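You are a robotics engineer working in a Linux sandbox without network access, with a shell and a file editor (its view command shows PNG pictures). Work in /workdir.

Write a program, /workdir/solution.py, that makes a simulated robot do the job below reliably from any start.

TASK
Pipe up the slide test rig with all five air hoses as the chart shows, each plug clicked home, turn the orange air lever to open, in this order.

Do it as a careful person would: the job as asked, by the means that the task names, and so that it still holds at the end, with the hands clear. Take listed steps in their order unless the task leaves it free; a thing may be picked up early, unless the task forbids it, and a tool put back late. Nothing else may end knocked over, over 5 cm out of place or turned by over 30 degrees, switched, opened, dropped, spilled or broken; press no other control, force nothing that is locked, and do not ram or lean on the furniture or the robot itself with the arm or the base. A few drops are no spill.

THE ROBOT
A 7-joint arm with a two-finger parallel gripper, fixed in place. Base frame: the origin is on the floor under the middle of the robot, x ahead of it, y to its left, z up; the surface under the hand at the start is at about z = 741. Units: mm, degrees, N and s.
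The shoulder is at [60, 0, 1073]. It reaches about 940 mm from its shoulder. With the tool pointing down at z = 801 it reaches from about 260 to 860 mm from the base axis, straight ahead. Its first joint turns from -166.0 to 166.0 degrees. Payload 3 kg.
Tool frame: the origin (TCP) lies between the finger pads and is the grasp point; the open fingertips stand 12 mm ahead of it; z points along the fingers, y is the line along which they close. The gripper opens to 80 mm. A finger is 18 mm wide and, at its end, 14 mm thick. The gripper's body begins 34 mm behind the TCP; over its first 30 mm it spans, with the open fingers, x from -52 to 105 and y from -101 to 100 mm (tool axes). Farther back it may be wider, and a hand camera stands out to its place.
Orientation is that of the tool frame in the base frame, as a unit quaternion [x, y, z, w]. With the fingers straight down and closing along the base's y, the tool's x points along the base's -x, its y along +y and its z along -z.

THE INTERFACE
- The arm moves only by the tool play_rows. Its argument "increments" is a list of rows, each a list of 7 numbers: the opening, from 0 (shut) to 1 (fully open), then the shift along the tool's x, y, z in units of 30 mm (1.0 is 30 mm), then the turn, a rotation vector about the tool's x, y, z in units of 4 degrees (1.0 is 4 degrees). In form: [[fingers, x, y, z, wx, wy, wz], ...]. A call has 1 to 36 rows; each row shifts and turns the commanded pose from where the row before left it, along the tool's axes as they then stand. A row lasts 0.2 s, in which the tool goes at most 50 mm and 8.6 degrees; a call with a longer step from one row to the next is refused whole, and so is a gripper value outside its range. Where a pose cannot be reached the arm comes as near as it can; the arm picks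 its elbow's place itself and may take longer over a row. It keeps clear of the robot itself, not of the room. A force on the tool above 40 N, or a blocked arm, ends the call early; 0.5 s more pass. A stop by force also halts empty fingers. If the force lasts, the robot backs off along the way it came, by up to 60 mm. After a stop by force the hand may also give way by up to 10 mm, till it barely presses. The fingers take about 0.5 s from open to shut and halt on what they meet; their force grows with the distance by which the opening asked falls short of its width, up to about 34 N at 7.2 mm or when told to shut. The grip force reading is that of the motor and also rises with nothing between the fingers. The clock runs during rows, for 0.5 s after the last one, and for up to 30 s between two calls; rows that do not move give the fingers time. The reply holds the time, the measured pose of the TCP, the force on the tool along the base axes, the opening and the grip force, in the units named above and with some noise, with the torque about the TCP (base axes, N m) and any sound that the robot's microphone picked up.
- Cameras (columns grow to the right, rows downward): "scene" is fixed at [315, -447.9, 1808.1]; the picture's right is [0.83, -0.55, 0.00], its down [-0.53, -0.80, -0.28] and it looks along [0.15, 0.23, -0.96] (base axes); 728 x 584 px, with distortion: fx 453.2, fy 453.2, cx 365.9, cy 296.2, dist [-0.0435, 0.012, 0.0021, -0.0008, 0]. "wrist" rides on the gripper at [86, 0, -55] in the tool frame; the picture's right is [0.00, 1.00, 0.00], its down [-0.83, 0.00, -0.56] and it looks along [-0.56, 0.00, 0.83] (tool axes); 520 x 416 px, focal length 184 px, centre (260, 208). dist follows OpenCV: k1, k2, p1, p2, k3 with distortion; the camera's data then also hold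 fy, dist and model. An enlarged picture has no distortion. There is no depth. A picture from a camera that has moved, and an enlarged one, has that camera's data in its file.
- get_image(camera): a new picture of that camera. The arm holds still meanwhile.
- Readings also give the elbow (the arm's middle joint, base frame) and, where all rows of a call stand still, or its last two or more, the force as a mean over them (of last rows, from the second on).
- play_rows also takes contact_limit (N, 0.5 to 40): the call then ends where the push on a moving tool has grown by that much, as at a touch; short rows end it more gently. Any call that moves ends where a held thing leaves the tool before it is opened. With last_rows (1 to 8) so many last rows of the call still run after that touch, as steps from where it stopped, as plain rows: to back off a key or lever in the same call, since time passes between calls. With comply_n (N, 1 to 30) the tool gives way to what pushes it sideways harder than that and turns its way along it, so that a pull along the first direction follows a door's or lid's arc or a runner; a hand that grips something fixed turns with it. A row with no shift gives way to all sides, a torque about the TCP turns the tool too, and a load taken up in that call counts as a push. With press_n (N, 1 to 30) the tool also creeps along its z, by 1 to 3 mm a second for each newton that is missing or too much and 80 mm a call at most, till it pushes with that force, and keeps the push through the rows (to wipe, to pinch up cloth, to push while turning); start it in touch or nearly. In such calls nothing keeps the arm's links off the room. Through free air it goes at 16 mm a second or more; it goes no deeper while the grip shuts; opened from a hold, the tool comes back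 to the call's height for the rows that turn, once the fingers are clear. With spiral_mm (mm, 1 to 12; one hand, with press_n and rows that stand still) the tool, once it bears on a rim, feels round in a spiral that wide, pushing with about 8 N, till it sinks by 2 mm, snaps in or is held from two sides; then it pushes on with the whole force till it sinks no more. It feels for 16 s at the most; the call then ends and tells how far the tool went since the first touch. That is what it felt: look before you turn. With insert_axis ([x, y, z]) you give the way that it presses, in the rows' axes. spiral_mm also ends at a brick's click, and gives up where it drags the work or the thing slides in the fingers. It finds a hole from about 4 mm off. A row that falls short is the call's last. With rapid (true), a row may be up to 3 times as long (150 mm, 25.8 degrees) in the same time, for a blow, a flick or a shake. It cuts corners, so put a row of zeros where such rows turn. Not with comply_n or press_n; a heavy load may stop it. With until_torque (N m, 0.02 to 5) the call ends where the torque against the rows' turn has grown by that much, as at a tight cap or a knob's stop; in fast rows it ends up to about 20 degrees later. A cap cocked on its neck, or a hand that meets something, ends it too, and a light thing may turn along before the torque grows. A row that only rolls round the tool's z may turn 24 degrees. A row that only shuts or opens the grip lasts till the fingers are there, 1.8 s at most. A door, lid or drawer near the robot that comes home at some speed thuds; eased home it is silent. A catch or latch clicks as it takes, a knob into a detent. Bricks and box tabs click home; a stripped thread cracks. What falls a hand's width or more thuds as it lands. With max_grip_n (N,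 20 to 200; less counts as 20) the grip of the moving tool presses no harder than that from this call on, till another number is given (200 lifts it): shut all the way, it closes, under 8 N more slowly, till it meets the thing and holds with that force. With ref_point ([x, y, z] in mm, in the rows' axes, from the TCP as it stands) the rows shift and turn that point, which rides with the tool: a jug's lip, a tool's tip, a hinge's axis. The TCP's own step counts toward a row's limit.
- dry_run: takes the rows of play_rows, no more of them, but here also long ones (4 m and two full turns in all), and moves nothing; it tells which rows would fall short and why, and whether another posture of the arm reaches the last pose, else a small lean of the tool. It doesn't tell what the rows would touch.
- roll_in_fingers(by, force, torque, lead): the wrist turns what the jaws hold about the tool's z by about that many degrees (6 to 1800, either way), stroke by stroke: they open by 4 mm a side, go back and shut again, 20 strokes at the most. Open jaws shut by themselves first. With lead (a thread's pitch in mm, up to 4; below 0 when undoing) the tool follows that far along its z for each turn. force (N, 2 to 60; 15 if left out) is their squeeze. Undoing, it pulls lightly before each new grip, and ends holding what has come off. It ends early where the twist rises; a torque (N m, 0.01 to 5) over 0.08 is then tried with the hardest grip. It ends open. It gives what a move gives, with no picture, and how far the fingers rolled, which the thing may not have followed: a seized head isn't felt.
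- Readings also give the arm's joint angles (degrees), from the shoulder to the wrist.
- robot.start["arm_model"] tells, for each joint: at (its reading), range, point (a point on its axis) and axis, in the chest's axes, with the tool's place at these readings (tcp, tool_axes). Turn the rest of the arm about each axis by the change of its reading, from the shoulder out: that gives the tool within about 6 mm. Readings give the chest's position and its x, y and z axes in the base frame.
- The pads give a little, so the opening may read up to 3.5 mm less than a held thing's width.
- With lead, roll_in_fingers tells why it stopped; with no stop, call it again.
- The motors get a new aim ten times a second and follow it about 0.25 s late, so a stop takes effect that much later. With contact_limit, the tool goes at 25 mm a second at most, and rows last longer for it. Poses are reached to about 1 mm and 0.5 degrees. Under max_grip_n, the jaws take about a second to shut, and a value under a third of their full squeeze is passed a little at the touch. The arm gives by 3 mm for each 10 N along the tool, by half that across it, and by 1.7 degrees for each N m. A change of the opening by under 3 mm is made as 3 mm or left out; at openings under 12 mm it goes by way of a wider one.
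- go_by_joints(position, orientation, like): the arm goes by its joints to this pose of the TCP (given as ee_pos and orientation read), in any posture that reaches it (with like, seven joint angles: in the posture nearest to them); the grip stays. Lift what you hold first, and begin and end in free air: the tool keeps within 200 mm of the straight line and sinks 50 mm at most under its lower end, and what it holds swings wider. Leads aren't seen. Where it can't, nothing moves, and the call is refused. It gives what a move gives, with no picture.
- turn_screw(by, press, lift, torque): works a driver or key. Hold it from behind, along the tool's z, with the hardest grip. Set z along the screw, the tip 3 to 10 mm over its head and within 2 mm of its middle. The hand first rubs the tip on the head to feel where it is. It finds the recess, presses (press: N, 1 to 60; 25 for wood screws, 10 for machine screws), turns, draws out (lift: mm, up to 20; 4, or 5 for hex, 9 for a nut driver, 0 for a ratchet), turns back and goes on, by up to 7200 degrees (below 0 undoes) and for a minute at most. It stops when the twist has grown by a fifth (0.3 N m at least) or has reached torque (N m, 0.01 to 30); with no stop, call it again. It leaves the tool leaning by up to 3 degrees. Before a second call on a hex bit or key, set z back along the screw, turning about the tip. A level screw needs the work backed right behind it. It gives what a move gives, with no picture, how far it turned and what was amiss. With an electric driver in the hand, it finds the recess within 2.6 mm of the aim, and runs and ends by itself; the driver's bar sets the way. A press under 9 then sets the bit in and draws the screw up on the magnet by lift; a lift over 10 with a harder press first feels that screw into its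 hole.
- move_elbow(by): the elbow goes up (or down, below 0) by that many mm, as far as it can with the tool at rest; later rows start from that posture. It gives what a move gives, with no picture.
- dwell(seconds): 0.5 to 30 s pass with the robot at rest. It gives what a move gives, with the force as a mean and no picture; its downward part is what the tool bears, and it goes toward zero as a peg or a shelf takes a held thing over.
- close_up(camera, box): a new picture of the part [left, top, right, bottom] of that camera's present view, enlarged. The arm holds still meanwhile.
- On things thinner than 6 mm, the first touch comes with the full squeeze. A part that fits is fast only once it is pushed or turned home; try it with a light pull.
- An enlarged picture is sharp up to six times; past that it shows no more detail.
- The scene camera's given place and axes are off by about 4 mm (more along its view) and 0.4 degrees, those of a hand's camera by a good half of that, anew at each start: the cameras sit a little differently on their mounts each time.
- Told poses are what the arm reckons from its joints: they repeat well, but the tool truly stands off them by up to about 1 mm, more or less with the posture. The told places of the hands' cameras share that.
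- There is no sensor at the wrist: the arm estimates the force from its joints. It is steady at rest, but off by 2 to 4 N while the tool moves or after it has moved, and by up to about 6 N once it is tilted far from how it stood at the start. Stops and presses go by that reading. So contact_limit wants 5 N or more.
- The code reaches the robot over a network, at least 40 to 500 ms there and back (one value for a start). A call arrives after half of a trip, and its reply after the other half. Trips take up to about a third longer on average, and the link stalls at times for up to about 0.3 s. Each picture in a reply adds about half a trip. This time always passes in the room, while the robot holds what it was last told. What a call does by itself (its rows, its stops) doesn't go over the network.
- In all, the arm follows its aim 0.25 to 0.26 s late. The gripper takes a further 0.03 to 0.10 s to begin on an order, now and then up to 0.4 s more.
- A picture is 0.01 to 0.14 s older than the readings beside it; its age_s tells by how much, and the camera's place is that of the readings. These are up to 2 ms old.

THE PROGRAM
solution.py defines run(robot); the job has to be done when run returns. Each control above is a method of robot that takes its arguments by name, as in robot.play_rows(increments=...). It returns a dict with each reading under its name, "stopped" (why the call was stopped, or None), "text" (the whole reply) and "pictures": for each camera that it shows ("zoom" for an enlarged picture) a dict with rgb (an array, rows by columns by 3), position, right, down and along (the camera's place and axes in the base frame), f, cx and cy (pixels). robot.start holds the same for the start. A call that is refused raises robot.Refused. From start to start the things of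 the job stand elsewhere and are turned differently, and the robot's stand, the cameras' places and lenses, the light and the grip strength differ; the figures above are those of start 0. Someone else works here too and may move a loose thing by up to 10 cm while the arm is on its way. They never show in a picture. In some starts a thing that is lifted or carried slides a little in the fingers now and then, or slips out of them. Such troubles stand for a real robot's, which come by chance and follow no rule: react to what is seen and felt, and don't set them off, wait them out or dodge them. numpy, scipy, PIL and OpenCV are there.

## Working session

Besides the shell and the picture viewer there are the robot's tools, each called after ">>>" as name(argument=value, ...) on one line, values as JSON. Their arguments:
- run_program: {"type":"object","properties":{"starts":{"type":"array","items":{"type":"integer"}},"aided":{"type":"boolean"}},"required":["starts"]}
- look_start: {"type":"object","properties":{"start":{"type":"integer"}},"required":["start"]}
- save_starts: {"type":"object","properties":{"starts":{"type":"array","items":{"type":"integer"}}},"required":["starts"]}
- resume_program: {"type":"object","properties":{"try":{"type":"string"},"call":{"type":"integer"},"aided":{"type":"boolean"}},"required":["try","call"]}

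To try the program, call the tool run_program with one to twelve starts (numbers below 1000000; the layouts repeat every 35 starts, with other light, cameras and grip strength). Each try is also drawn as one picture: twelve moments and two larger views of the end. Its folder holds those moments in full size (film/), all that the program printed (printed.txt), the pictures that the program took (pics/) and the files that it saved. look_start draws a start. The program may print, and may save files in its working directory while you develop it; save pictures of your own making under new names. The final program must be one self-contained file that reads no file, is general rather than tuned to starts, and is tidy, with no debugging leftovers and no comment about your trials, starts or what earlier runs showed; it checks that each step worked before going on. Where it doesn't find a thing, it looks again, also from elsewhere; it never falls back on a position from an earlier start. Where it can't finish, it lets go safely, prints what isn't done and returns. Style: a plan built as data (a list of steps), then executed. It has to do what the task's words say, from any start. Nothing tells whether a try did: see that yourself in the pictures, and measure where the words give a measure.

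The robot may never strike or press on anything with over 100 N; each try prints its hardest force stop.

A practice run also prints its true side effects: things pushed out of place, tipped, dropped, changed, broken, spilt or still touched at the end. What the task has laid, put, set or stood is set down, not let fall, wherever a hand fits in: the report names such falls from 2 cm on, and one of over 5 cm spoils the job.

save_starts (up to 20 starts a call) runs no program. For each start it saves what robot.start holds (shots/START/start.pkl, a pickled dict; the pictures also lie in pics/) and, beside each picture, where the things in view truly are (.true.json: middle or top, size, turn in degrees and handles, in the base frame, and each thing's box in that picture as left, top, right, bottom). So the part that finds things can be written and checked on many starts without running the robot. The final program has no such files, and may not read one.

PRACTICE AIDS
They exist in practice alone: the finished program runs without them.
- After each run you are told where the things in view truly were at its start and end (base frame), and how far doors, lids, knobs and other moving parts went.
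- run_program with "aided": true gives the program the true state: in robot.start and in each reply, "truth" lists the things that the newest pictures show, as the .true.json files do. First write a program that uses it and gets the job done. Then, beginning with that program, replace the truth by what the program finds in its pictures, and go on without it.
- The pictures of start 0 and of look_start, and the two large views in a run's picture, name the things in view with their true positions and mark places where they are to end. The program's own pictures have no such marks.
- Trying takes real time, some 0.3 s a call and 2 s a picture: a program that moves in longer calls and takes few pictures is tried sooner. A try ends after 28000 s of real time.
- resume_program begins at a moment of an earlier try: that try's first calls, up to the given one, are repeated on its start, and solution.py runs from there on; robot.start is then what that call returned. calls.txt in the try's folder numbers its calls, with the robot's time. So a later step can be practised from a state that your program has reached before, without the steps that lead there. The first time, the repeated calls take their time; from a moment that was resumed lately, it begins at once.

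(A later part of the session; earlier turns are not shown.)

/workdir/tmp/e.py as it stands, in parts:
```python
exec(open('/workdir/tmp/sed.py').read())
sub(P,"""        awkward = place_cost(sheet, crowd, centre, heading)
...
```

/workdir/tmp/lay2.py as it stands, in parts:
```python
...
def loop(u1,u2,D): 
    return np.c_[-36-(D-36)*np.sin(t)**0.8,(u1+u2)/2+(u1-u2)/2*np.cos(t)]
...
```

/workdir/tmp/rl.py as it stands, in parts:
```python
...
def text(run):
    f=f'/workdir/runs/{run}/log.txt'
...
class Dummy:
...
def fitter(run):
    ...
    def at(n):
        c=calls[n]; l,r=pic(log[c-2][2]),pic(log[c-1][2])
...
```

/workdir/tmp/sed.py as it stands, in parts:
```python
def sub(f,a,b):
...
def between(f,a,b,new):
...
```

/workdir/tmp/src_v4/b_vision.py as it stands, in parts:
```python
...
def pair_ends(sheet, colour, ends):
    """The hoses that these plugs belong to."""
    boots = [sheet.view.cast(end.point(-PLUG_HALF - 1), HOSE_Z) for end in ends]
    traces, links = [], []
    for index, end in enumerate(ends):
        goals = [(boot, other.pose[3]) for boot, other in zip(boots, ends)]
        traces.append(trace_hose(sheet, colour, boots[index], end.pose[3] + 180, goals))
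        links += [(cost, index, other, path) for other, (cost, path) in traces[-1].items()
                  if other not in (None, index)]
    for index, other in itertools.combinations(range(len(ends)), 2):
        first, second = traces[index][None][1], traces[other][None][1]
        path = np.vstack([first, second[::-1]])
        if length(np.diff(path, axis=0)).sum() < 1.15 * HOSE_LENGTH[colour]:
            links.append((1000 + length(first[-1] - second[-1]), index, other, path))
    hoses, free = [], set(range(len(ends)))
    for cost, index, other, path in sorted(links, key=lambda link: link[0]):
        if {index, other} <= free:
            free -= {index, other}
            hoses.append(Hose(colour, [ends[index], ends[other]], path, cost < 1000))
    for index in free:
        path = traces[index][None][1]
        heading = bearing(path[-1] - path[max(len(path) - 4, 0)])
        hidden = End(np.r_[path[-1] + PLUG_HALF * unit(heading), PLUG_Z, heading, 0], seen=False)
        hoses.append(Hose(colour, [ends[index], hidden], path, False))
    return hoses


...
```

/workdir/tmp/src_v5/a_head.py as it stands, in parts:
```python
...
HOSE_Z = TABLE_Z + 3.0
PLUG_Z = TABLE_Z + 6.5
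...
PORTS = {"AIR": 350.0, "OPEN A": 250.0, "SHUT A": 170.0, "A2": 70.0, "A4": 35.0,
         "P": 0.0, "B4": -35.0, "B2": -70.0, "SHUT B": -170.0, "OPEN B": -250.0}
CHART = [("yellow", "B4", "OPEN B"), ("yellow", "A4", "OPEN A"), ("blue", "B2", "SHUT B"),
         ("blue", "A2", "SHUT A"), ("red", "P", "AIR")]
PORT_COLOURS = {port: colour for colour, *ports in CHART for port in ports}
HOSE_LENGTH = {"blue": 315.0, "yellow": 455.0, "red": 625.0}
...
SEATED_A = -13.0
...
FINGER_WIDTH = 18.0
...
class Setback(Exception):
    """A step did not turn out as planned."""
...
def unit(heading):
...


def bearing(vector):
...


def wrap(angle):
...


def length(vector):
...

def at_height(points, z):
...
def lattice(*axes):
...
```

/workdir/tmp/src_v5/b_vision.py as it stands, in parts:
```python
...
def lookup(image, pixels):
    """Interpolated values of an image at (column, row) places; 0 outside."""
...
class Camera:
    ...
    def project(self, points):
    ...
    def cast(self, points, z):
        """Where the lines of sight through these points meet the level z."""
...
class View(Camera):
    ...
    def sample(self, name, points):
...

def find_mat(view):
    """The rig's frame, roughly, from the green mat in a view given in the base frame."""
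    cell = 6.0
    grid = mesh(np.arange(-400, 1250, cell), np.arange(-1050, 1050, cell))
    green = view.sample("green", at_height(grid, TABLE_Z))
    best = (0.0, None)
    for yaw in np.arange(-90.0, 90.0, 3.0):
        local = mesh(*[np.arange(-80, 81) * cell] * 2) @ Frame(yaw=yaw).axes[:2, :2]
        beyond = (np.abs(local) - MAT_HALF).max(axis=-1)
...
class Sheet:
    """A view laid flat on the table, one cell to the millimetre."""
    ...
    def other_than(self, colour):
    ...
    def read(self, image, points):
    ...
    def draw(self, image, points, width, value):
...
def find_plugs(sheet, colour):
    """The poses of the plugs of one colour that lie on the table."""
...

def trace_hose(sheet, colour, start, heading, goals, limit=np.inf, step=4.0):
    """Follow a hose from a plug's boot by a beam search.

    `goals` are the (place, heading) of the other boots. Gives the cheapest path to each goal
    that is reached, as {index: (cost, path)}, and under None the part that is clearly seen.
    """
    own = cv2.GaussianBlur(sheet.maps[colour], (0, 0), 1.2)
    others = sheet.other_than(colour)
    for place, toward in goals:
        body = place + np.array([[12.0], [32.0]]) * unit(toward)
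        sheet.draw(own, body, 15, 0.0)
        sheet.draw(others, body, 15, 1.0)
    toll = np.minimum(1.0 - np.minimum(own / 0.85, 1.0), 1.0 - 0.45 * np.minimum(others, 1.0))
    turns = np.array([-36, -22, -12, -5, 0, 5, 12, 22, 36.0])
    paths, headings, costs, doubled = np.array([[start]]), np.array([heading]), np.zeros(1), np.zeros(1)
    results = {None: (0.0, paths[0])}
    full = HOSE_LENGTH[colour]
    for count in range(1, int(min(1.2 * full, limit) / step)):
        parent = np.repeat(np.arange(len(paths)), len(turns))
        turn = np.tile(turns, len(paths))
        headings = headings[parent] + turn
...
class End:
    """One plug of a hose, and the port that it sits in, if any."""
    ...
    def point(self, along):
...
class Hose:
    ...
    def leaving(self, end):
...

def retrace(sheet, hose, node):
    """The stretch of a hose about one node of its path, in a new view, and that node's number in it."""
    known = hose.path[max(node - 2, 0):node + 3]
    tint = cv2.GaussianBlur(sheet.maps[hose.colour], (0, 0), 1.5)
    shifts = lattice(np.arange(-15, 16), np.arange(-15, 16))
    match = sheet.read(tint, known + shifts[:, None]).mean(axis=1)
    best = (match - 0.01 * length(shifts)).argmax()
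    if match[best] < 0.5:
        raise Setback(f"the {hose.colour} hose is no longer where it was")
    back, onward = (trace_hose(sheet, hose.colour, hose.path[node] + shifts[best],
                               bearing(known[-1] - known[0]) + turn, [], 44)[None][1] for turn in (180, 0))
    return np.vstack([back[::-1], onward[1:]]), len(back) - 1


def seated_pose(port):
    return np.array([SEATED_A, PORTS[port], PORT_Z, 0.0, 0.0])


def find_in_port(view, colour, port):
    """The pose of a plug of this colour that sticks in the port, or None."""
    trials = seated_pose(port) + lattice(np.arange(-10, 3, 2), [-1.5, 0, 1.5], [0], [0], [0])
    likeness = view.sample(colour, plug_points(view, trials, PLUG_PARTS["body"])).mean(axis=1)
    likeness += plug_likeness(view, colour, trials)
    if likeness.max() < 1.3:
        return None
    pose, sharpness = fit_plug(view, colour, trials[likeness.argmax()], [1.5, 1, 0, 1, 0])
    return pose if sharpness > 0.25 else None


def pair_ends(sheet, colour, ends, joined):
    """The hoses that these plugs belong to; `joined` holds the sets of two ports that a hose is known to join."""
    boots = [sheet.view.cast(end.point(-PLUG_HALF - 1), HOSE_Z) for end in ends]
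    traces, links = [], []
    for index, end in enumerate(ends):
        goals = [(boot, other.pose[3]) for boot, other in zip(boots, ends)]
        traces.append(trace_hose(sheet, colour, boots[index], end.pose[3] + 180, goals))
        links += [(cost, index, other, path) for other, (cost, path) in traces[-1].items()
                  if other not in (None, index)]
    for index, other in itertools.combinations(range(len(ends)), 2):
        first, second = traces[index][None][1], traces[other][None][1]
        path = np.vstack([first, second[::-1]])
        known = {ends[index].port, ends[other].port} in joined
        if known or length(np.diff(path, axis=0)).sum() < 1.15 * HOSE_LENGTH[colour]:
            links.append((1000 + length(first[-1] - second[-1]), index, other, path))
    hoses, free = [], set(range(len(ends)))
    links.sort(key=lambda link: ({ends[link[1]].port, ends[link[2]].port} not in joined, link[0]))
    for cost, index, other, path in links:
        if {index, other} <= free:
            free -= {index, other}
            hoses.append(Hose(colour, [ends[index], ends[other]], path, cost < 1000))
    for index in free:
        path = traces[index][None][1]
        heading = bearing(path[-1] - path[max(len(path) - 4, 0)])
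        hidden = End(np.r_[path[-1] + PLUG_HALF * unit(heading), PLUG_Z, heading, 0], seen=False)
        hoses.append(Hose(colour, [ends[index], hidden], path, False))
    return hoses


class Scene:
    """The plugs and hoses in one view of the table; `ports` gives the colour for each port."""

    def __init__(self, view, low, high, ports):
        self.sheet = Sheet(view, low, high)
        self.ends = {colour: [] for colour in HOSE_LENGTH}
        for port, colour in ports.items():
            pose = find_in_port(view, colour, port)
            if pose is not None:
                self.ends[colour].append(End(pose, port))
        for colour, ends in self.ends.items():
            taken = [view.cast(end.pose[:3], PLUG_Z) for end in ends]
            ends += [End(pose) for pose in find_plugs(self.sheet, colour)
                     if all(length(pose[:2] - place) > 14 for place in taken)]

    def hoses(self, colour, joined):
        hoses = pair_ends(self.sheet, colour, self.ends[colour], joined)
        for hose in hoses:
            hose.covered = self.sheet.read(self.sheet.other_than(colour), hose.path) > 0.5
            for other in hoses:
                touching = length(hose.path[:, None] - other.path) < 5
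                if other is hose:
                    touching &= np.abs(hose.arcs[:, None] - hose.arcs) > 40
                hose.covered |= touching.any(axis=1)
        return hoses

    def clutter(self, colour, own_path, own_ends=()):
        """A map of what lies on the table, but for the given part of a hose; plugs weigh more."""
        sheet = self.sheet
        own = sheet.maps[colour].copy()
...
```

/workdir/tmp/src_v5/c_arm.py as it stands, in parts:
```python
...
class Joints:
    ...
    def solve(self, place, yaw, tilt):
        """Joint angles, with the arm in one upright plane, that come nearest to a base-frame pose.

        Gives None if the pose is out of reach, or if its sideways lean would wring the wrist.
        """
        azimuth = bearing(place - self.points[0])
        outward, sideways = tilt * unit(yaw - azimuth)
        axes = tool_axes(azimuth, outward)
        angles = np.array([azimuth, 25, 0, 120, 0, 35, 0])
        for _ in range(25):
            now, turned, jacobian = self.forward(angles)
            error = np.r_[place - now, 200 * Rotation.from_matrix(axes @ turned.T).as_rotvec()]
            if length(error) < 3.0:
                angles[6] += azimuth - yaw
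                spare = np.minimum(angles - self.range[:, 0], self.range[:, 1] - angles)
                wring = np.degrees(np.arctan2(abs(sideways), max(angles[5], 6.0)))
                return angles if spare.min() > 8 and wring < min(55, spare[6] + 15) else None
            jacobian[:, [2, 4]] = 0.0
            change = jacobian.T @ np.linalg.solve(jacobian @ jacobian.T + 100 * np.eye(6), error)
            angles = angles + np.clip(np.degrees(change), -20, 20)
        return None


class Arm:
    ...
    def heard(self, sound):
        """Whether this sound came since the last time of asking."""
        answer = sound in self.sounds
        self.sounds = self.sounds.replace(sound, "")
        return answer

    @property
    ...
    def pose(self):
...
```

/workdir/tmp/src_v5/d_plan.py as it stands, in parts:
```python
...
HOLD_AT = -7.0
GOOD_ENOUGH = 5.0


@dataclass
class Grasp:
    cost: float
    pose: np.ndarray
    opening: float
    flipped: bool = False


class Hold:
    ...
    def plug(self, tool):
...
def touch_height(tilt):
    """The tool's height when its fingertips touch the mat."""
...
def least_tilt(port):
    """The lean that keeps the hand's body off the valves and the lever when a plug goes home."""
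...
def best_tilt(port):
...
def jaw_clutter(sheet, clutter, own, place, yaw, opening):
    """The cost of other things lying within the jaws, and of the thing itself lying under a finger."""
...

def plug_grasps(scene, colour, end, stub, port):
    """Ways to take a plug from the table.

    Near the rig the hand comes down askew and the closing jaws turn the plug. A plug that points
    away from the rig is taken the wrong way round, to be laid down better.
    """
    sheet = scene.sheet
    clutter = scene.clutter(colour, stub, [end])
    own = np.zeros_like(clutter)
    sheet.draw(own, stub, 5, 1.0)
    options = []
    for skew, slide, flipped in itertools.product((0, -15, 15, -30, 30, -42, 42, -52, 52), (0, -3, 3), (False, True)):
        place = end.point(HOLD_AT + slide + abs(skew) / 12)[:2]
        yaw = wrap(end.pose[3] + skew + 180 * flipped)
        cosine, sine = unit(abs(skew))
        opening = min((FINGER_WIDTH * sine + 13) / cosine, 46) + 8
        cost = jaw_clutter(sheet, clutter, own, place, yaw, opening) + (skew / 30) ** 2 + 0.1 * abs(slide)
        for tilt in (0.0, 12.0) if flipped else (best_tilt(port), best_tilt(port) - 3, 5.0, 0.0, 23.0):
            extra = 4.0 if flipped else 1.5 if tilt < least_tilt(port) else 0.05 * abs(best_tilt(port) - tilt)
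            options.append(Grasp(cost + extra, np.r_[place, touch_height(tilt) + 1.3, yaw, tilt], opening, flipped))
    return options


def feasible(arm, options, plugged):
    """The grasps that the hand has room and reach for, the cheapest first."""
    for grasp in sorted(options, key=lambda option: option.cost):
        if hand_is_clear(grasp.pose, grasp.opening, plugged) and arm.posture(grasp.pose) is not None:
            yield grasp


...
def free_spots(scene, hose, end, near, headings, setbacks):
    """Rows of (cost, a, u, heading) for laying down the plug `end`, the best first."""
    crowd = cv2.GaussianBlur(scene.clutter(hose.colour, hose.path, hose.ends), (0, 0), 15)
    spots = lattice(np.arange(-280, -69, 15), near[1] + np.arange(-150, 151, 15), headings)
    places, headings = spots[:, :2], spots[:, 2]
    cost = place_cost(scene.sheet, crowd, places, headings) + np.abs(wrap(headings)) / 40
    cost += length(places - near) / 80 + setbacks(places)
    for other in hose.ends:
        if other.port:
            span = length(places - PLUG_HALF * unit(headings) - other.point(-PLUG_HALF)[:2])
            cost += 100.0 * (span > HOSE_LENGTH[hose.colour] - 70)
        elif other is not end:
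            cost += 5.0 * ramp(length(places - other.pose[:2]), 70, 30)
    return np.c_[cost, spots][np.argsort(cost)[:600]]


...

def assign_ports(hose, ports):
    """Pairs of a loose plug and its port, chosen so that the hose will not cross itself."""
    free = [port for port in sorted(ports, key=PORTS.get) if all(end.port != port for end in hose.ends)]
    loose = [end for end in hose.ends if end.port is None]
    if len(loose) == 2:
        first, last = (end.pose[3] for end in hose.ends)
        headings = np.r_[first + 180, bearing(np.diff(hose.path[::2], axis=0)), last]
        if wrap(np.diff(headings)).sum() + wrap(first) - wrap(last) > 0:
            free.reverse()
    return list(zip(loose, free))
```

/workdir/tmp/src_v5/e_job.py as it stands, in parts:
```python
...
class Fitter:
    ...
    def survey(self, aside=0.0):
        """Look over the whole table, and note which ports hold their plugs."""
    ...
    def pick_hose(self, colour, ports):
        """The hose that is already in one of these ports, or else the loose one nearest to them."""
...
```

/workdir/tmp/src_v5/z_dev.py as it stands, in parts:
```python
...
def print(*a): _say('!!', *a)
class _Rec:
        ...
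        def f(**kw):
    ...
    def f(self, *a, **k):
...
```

View /workdir/tmp/m.png

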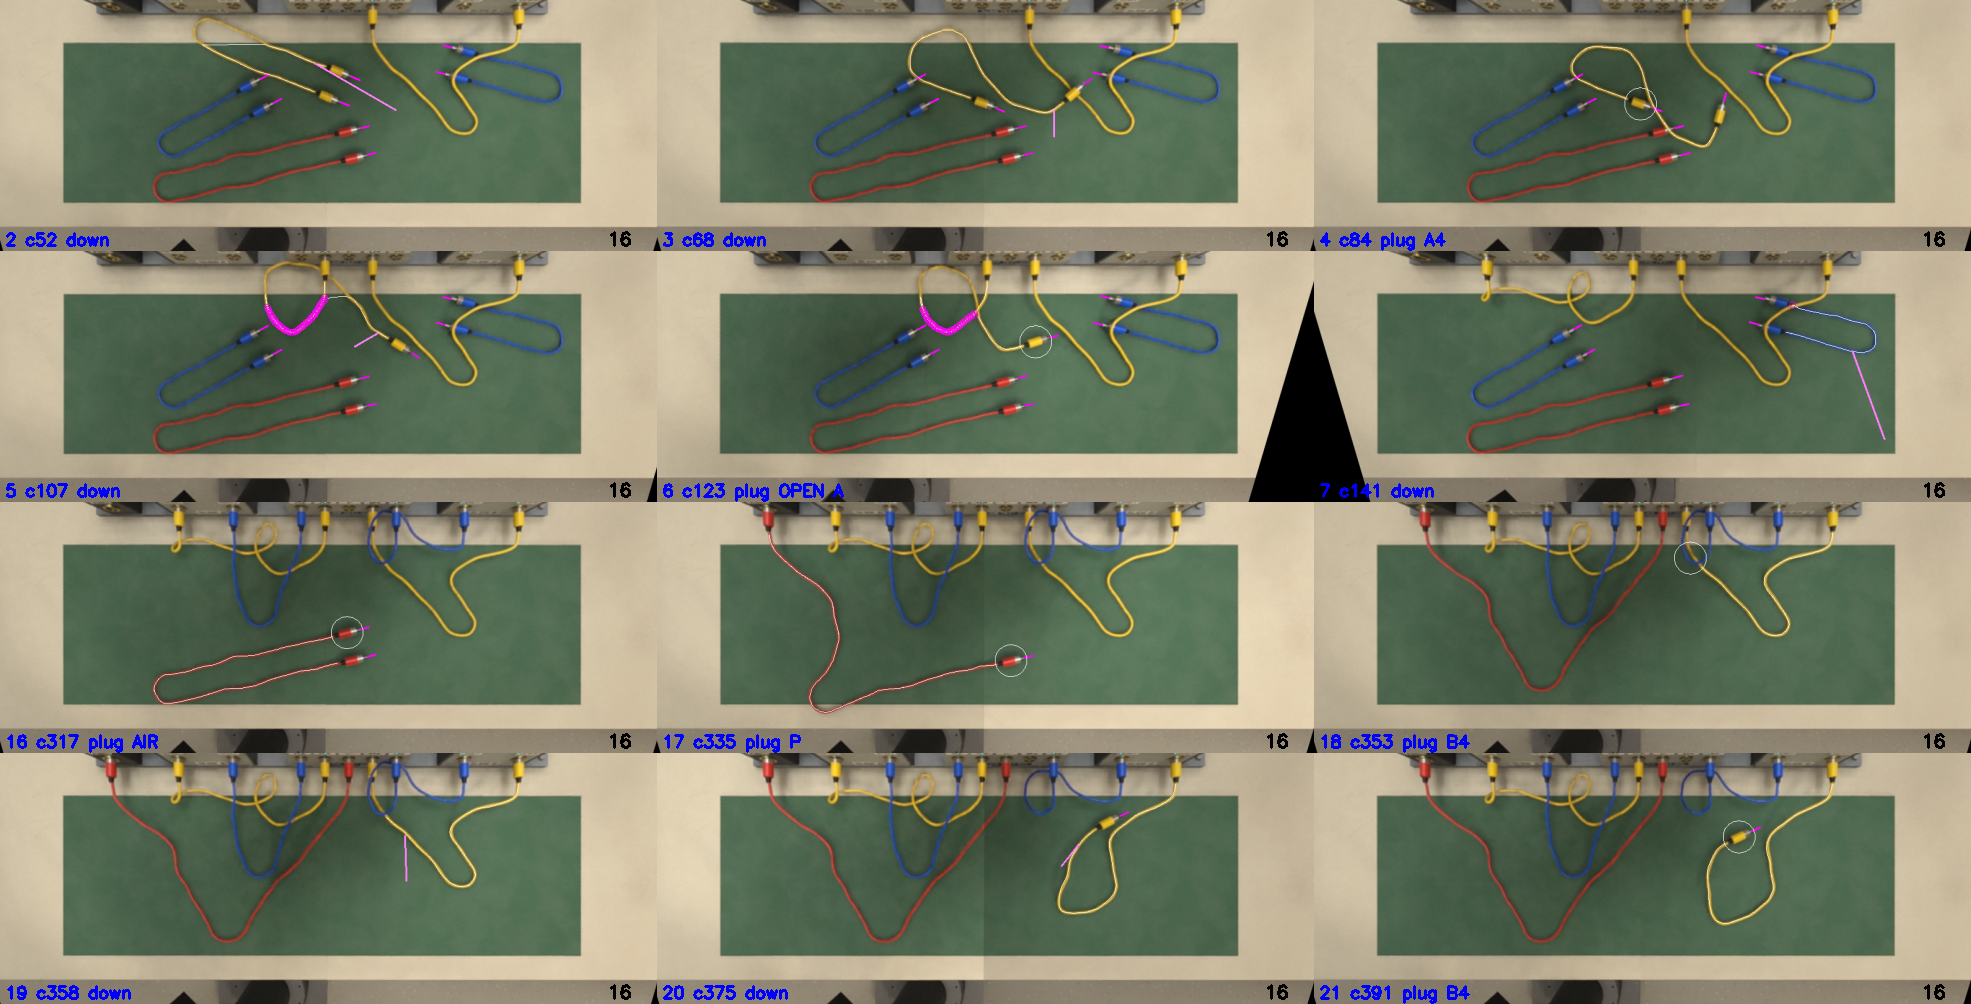

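```bash
cd /workdir; cat tmp/dev.py tmp/sv.py; cat > tmp/wind.py <<'E'
exec(open('/workdir/tmp/rl.py').read())
for run in sys.argv[1:]:
    T=text(run); f,at,log=fitter(run); n=None; out=[]
    lines=T.splitlines()
    for i,l in enumerate(lines):
        m=re.search(r'\] survey (\d+)',l)
        if m: n=int(m[1]); sl=l
        m=re.search(r'PLUG (\w+) (AIR|P|[AB][24]|\w+ [AB]) ',l)
        if not m: continue
        colour,port=m[1],m[2]; ports=[c[1:] for c in CHART if port in c[1:]][0]
        oth=[p for p in ports if p!=port][0]
        if not re.search(r'[:,]'+oth+r'\(',sl): continue
        nxt=next((j for j in range(i,len(lines)) if '] survey' in lines[j]),len(lines))
        if not any('push' in x for x in lines[i:nxt]): continue
        at(n)
        try: hose=f.pick_hose(colour,ports)
        except Setback: continue
        other=[e for e in hose.ends if e.port]
        if len(other)!=1: continue
        other=other[0]; end=[e for e in hose.ends if e is not other][0]
        path=hose.leaving(other)
        h=np.r_[180,bearing(np.diff(path[::2],axis=0)),end.pose[3]]
        tot=180+wrap(np.diff(h)).sum(); des=360*(PORTS[port]<PORTS[other.port])
        ex=round((tot-wrap(end.pose[3])-des)/360)
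        if ex: out.append(f"{n}:{port}:h{end.pose[3]:.0f}:x{ex}{'' if hose.whole else '?'}")
    print(run,*out,flush=True)
E
(python3 tmp/wind.py $(ls runs | grep "^024") > tmp/w1.txt &  python3 tmp/wind.py $(ls runs | grep "^016\|^023\|^017_start[0-5]$") > tmp/w2.txt; wait); cat tmp/w1.txt tmp/w2.txt
```

```text
import pickle,json,sys,glob,time
import numpy as np,cv2
np.set_printoptions(precision=1,suppress=True,linewidth=200)
def build(parts=None):
    return ''.join(open(f).read() for f in sorted(glob.glob('/workdir/src/[a-y]_*.py')))
exec(compile(build(),'sol','exec'),globals())
def true_frame(s):
    t=json.load(open(f'/workdir/shots/{s%35}/pics/000_scene.true.json'))['things']
    L=[x for x in t if 'lever' in x['name']][0]
    p=np.array(L['pivot']);h=np.array(L['handles'][0]); d=(p-h)[:2]
    yaw=np.round((np.degrees(np.arctan2(d[1],d[0]))-90)/45)*45
    return Frame(p[0],p[1],yaw).moved(-26,-350,0)
def tplugs(truth,F):
    return [(x['name'].split()[0],np.r_[F.from_base(x['centre']),wrap(x['yaw']+90-F.yaw),x['tilt']]) for x in truth if 'plug' in x['name']]
def save(ims,cols,f='/workdir/tmp/m.png'):
    ims=list(ims); H=max(i.shape[0] for i in ims); W=max(i.shape[1] for i in ims)
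    o=np.zeros(((len(ims)+cols-1)//cols*H,cols*W,3),np.uint8)
    for k,i in enumerate(ims): o[k//cols*H:k//cols*H+i.shape[0],k%cols*W:k%cols*W+i.shape[1]]=i
    cv2.imwrite(f,o[:,:,::-1])
import sys,cv2,numpy as np
ims=[]
for a in sys.argv[1:]:
    run,ns=a.split(':'); im=cv2.imread(f'/workdir/runs/{run}/surveys.png'); W=im.shape[1]//3; H=251
    for n in ns.split(','):
        r=list(map(int,n.split('-'))); 
        for k in range(r[0],r[-1]+1):
            t=im[k//3*H:k//3*H+H,k%3*W:k%3*W+W].copy()
            if t.shape[0]<H: continue
            cv2.putText(t,run.split('start')[1],(W-50,H-6),0,0.6,(0,0,0),2); ims.append(t)
ims+=[ims[0]*0]*(-len(ims)%3)
cv2.imwrite('/workdir/tmp/m.png',np.vstack([np.hstack(ims[k:k+3]) for k in range(0,len(ims),3)]))
024_start10 10:A2:h61:x-1
024_start12 13:B4:h-20:x1 24:A2:h-181:x-1
024_start13
024_start15
024_start16 11:B2:h-74:x1 12:B2:h0:x1 13:B2:h-13:x1
024_start17 18:A2:h166:x-1
024_start18 19:B2:h38:x1 25:AIR:h-30:x-1
024_start19 18:SHUT B:h165:x-1
024_start21
024_start26 4:OPEN A:h-15:x1 7:SHUT B:h-11:x-1 13:A2:h110:x-1
024_start31
024_start7 23:A2:h-26:x-1
016_start1
016_start10
016_start11
016_start22
016_start24 21:SHUT A:h-16:x1
016_start31 10:SHUT A:h35:x1
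016_start6 7:SHUT B:h-41:x-1
016_start8
017_start0
017_start1 9:B2:h-69:x1
017_start2
017_start3
017_start4
017_start5
023_start4 15:P:h-89:x1
023_start9
```

```bash
cd /workdir; python3 tmp/sv.py 024_start10:10,11 024_start12:13,14,24,25 024_start16:10,11,14 024_start18:19,20 024_start19:18,19 024_start26:4,5,7,8,13,14 024_start7:23,24
```

```text
(no output)
```

View /workdir/tmp/m.png

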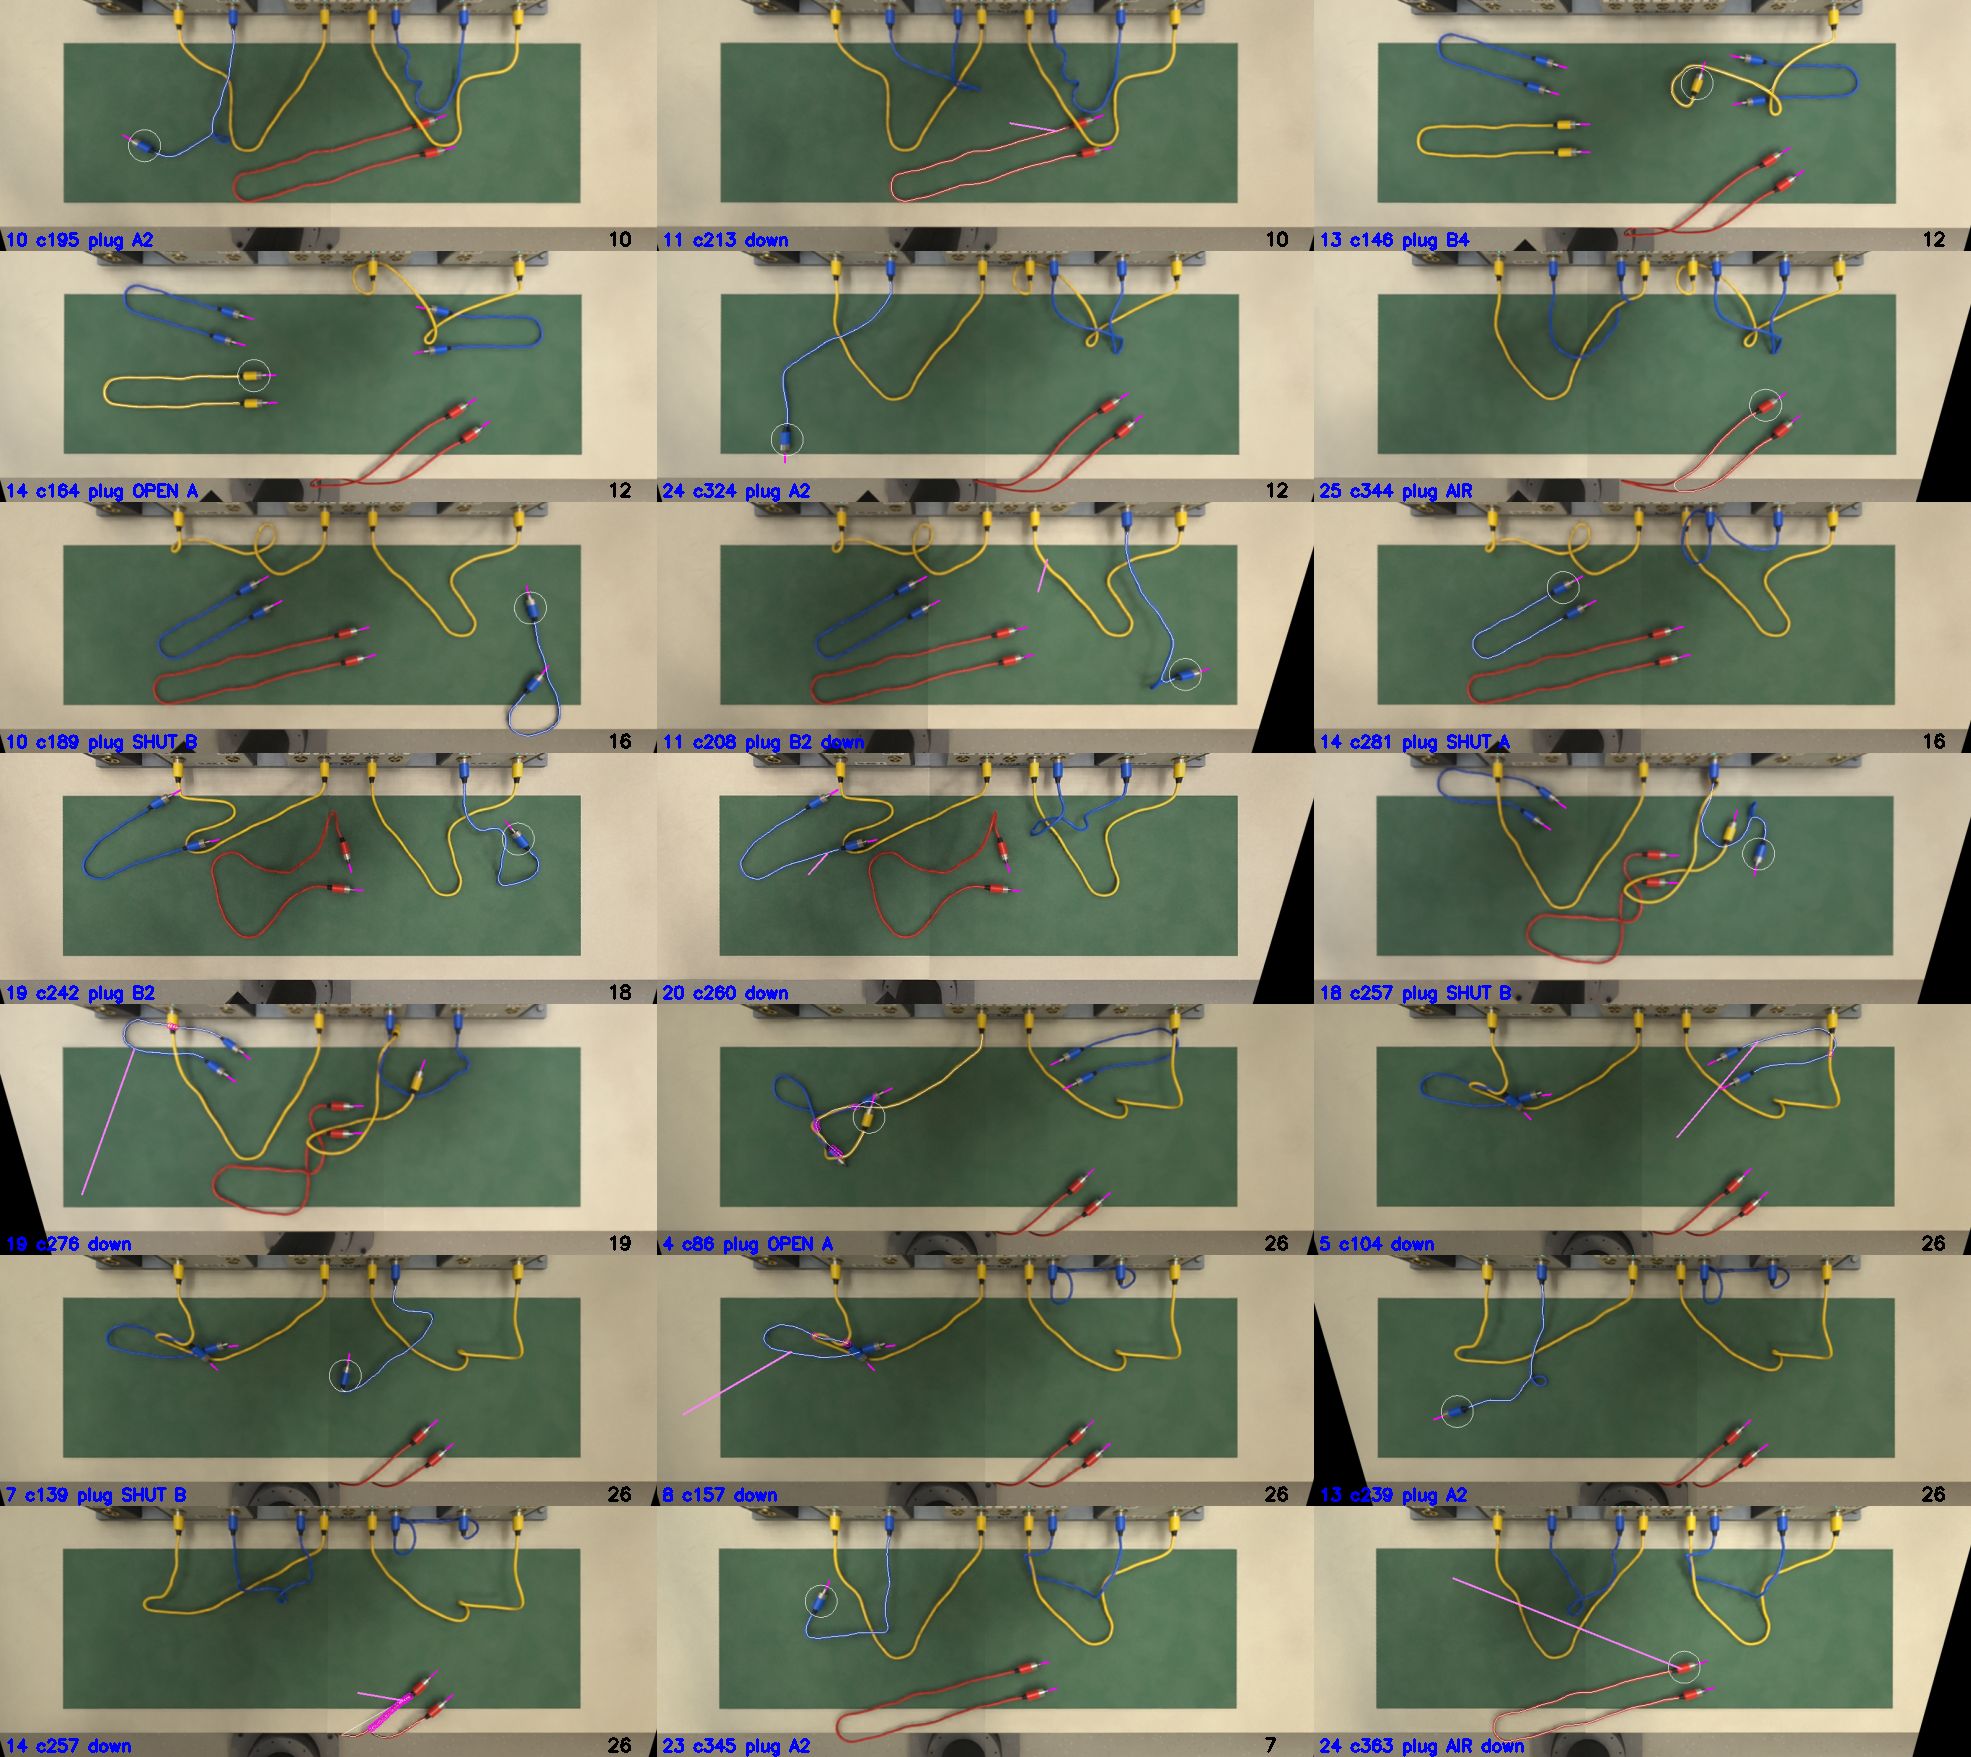

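```bash
cd /workdir; cat tmp/sed.py; cat > tmp/e1.py <<'E'
exec(open('/workdir/tmp/sed.py').read())
# ---- vision
sub(V,'''def trace_hose(sheet, colour, start, heading, goals, limit=np.inf, step=4.0):
    """Follow a hose from a plug's boot by a beam search.

    `goals` are the (place, heading) of the other boots. Gives the cheapest path to each goal
    that is reached, as {index: (cost, path)}, and under None the part that is clearly seen.
    """
    own = cv2.GaussianBlur(sheet.maps[colour], (0, 0), 1.2)
    others = sheet.other_than(colour)
    for place, toward in goals:
        body = place + np.array([[12.0], [32.0]]) * unit(toward)
        sheet.draw(own, body, 15, 0.0)
        sheet.draw(others, body, 15, 1.0)
''','''def trace_hose(sheet, colour, start, heading, goals=(), taken=(), limit=np.inf, step=4.0):
    """Follow a hose from a plug's boot by a beam search, off the paths that other hoses have `taken`.

    `goals` are the (place, heading) of the other boots. Gives the cheapest path to each goal
    that is reached, as {index: (cost, path)}, and under None the part that is clearly seen.
    """
    own = cv2.GaussianBlur(sheet.maps[colour], (0, 0), 1.2)
    others = sheet.other_than(colour)
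    bodies = [(place + np.array([[12.0], [32.0]]) * unit(toward), 15) for place, toward in goals]
    for line, width in bodies + [(path, 6) for path in taken]:
        sheet.draw(own, line, width, 0.0)
        sheet.draw(others, line, width, 1.0)
''')
between(V,'def retrace(','def seated_pose','''def locate(hose, node, survey, views):
    """Where a node of a hose is in space: near the survey's line of sight, where the near views see it too."""
    stretch = at_height(hose.path[node - 2:node + 3], HOSE_Z)
    trials = lattice(np.arange(-5, 5.1, 0.8), np.arange(-5, 5.1, 0.8), np.arange(-2, 70, 1.5))
    heights = HOSE_Z + trials[:, 2:]
    points = at_height(survey.cast(stretch, heights[..., None]) + trials[:, None, :2], heights)
    match = 1.0
    for view in views:
        blur = 1.5 * view.focal / length(view.eye - stretch[2])
        match = match * lookup(cv2.GaussianBlur(view.maps[hose.colour], (0, 0), blur), view.project(points))
    match = match.mean(axis=1)
    best = (match - 0.012 * length(trials[:, :2]) - 0.002 * trials[:, 2]).argmax()
    if match[best] < 0.3:
        raise Setback(f"the {hose.colour} hose is no longer where it was")
    return points[best, 2]


def stretch_about(sheet, colour, place, heading):
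    """A short path of a hose on both sides of a place on it, and that place's number in the path."""
    back, onward = (trace_hose(sheet, colour, place, heading + turn, limit=44)[None][1] for turn in (180, 0))
    return np.vstack([back[::-1], onward[1:]]), len(back) - 1


''')
sub(V,'''def find_in_port(view, colour, port):
    """The pose of a plug of this colour that sticks in the port, or None."""
''','''def find_in_port(view, port):
    """The pose of a plug of the port's colour that sticks in it, or None."""
    colour = PORT_COLOURS[port]
''')
sub(V,'''def pair_ends(sheet, colour, ends, joined):
    """The hoses that these plugs belong to; `joined` holds the sets of two ports that a hose is known to join."""
''','''def is_seen_home(view, port):
    pose = find_in_port(view, port)
    return pose is not None and pose[0] > SEATED_A - 2.2


def pair_ends(sheet, colour, ends, known):
    """The hoses that these plugs belong to, beside those that are `known` already."""
    taken = [hose.path for hose in known if hose.whole]
''')
sub(V,"end.pose[3] + 180, goals))","end.pose[3] + 180, goals, taken))")
sub(V,'''        known = {ends[index].port, ends[other].port} in joined
        if known or length(''','''        if length(''')
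sub(V,'''    links.sort(key=lambda link: ({ends[link[1]].port, ends[link[2]].port} not in joined, link[0]))
    for cost, index, other, path in links:
''','''    for cost, index, other, path in sorted(links, key=lambda link: link[0]):
''')
between(V,'class Scene:','        for hose in hoses:\n            hose.covered','''class Scene:
    """The plugs and hoses in one view of the table; `plugged` gives the poses of the plugs in ports."""

    def __init__(self, view, low, high, plugged):
        self.sheet = Sheet(view, low, high)
        self.ends = {}
        for colour in HOSE_LENGTH:
            ends = [End(pose, port) for port, pose in plugged.items() if PORT_COLOURS[port] == colour]
            taken = [view.cast(end.pose[:3], PLUG_Z) for end in ends]
            self.ends[colour] = ends + [End(pose) for pose in find_plugs(self.sheet, colour)
                                        if all(length(pose[:2] - place) > 14 for place in taken)]

    def hoses(self, colour, joined):
        """The hoses of one colour; `joined` holds the pairs of ports that a hose is known to join."""
        ends, hoses = self.ends[colour], []
        for ports in joined:
            pair = [end for end in ends if end.port in ports]
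            if len(pair) == 2:
                hoses += pair_ends(self.sheet, colour, pair, hoses)
                ends = [end for end in ends if end not in pair]
        hoses += pair_ends(self.sheet, colour, ends, hoses)
''')
sub(V,'''def find_mat(view):''','''def thick_strands(view, points):
    """Which points of a grid of 1 mm, near the camera, lie within a hose."""
    tint = sum(view.sample(colour, points) for colour in HOSE_LENGTH)
    return ndimage.binary_erosion(tint > 0.6, np.ones((3, 3)))


def find_mat(view):''')
# ---- arm
sub(A,'''        """Whether this sound came since the last time of asking."""
        answer = sound in self.sounds
        self.sounds = self.sounds.replace(sound, "")
        return answer
''','''        """How often this sound came since the last time of asking."""
        count = self.sounds.count(sound)
        self.sounds = self.sounds.replace(sound, "")
        return count
''')
# ---- planning
sub(P,'''GOOD_ENOUGH = 5.0
''','''YAW_RANGE = (-120, 165)
GOOD_ENOUGH = 5.0
''')
sub(P,'''class Grasp:
    cost: float
    pose: np.ndarray
    opening: float
    flipped: bool = False
''','''class Grasp:
    """`lag` is the turn that a plug taken so still needs once the hand faces the rig."""
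    cost: float
    pose: np.ndarray
    opening: float
    lag: float = 0.0
''')
between(P,'def plug_grasps(','def feasible','''def plug_grasps(scene, colour, end, stub, port, winding):
    """Ways to take a plug from the table, which has to be turned back by `winding` to go into its port.

    Near the rig the hand comes down askew and the closing jaws turn the plug. Where the wrist
    cannot make the whole turn, the plug is taken either way round, to be laid down part of the way.
    """
    sheet = scene.sheet
    clutter = scene.clutter(colour, stub, [end])
    own = np.zeros_like(clutter)
    sheet.draw(own, stub, 5, 1.0)
    heading = winding + wrap(end.pose[3] - winding)
    options = []
    for skew, slide, turn in itertools.product((0, -15, 15, -30, 30, -42, 42, -52, 52), (0, -3, 3), (0, 180)):
        place = end.point(HOLD_AT + slide + abs(skew) / 12)[:2]
        yaw = wrap(heading + skew + turn - 30) + 30
        lag = round(heading + skew - yaw)
        cosine, sine = unit(abs(skew))
        opening = min((FINGER_WIDTH * sine + 13) / cosine, 46) + 8
        cost = jaw_clutter(sheet, clutter, own, place, yaw, opening) + (skew / 30) ** 2 + 0.1 * abs(slide)
        if lag:
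            cost += 1.0 + abs(lag) / 180
        if turn == 0 and abs(yaw - np.clip(-lag, *YAW_RANGE)) < 60:
            lag = 0
        for tilt in (0.0, 12.0) if lag else (best_tilt(port), best_tilt(port) - 3, 5.0, 0.0, 23.0):
            extra = 0.0 if lag else 1.5 if tilt < least_tilt(port) else 0.05 * abs(best_tilt(port) - tilt)
            options.append(Grasp(cost + extra, np.r_[place, touch_height(tilt) + 1.3, yaw, tilt], opening, lag))
    return options


''')
sub(P,"+ np.abs(wrap(headings)) / 40","+ np.abs(headings) / 40")
between(P,'def assign_ports(',None,'''def assign_ports(hose, ports):
    """Each loose plug with its port and its winding, chosen so that the hose will end up without a loop."""
    first, last = hose.ends[::-1] if hose.ends[1].port else hose.ends
    headings = np.r_[first.pose[3] + 180, bearing(np.diff(hose.leaving(first)[::2], axis=0)), last.pose[3]]
    bend = wrap(np.diff(headings)).sum() + wrap(first.pose[3]) - wrap(last.pose[3])
    right, left = sorted(ports, key=PORTS.get)
    if first.port is None:
        return [(end, port, wrap(end.pose[3]))
                for end, port in zip((first, last), (left, right) if bend > 0 else (right, left))]
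    port, needed = (right, 180) if first.port == left else (left, -180)
    return [(last, port, wrap(last.pose[3]) + (np.clip(bend - needed, -360, 360) if hose.whole else 0))]
''')
E
python3 - <<'E'
import re
s=open('/workdir/tmp/sed.py').read()
print('b is None' in s)
E
```

```text
def sub(f,a,b):
    f='/workdir/src/'+f; s=open(f).read(); assert s.count(a)==1,(f,a,s.count(a)); open(f,'w').write(s.replace(a,b))
def between(f,a,b,new):
    f='/workdir/src/'+f; s=open(f).read(); i=s.index(a); j=s.index(b,i) if b else len(s); open(f,'w').write(s[:i]+new+s[j:])
H,V,A,P,J,Z='a_head.py','b_vision.py','c_arm.py','d_plan.py','e_job.py','z_dev.py'
False
```

```bash
cd /workdir; ls runs/021*/ tmp/*.py; tail -n 32 runs/021*/solution.py 2>/dev/null | cut -c1-200
```

```text
tmp/a.py
tmp/adv.py
tmp/collect.py
tmp/d1.py
tmp/dec.py
tmp/dev.py
tmp/e.py
tmp/e1.py
tmp/geo.py
tmp/hang.py
tmp/kin.py
tmp/lay.py
tmp/lay2.py
tmp/lib0.py
tmp/lib1.py
tmp/mont.py
tmp/pc.py
tmp/rl.py
tmp/sed.py
tmp/sheet.py
tmp/sv.py
tmp/t1.py
tmp/t2.py
tmp/t3.py
tmp/t4.py
tmp/t5.py
tmp/t6.py
tmp/tr.py
tmp/wind.py

runs/021_start10/:
calls.txt
film
film.png
hang.png
pics
printed.txt
solution.py
import numpy as np, cv2
def run(robot):
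    ims=[]
    def shot():
        ims.append(cv2.resize(robot.close_up(camera='wrist',box=[160,200,360,360])['pictures']['zoom']['rgb'],None,fx=.6,fy=.6,interpolation=cv2.INTER_AREA))
    s=-1 if robot.start['ee_pos'][1]>0 else 1
    o=robot.start['grip_width']/80
    robot.play_rows(increments=[[o,0,0,-.5,0,0,0]]*3); shot()
    robot.play_rows(increments=[[o,0,0,.45,0,0,0]]*3)
    robot.play_rows(increments=[[.75,0,0,0,0,0,0]]*2); shot()
    robot.play_rows(increments=[[.75,0,s*.5,0,0,0,0]]*2); shot()
    robot.play_rows(increments=[[.75,0,0,-.5,0,0,0]]*3); shot()
    robot.play_rows(increments=[[.75,0,0,-.5,0,0,0]]*3); shot()
    cv2.imwrite('hang.png',np.hstack(ims)[:,:,::-1])
```

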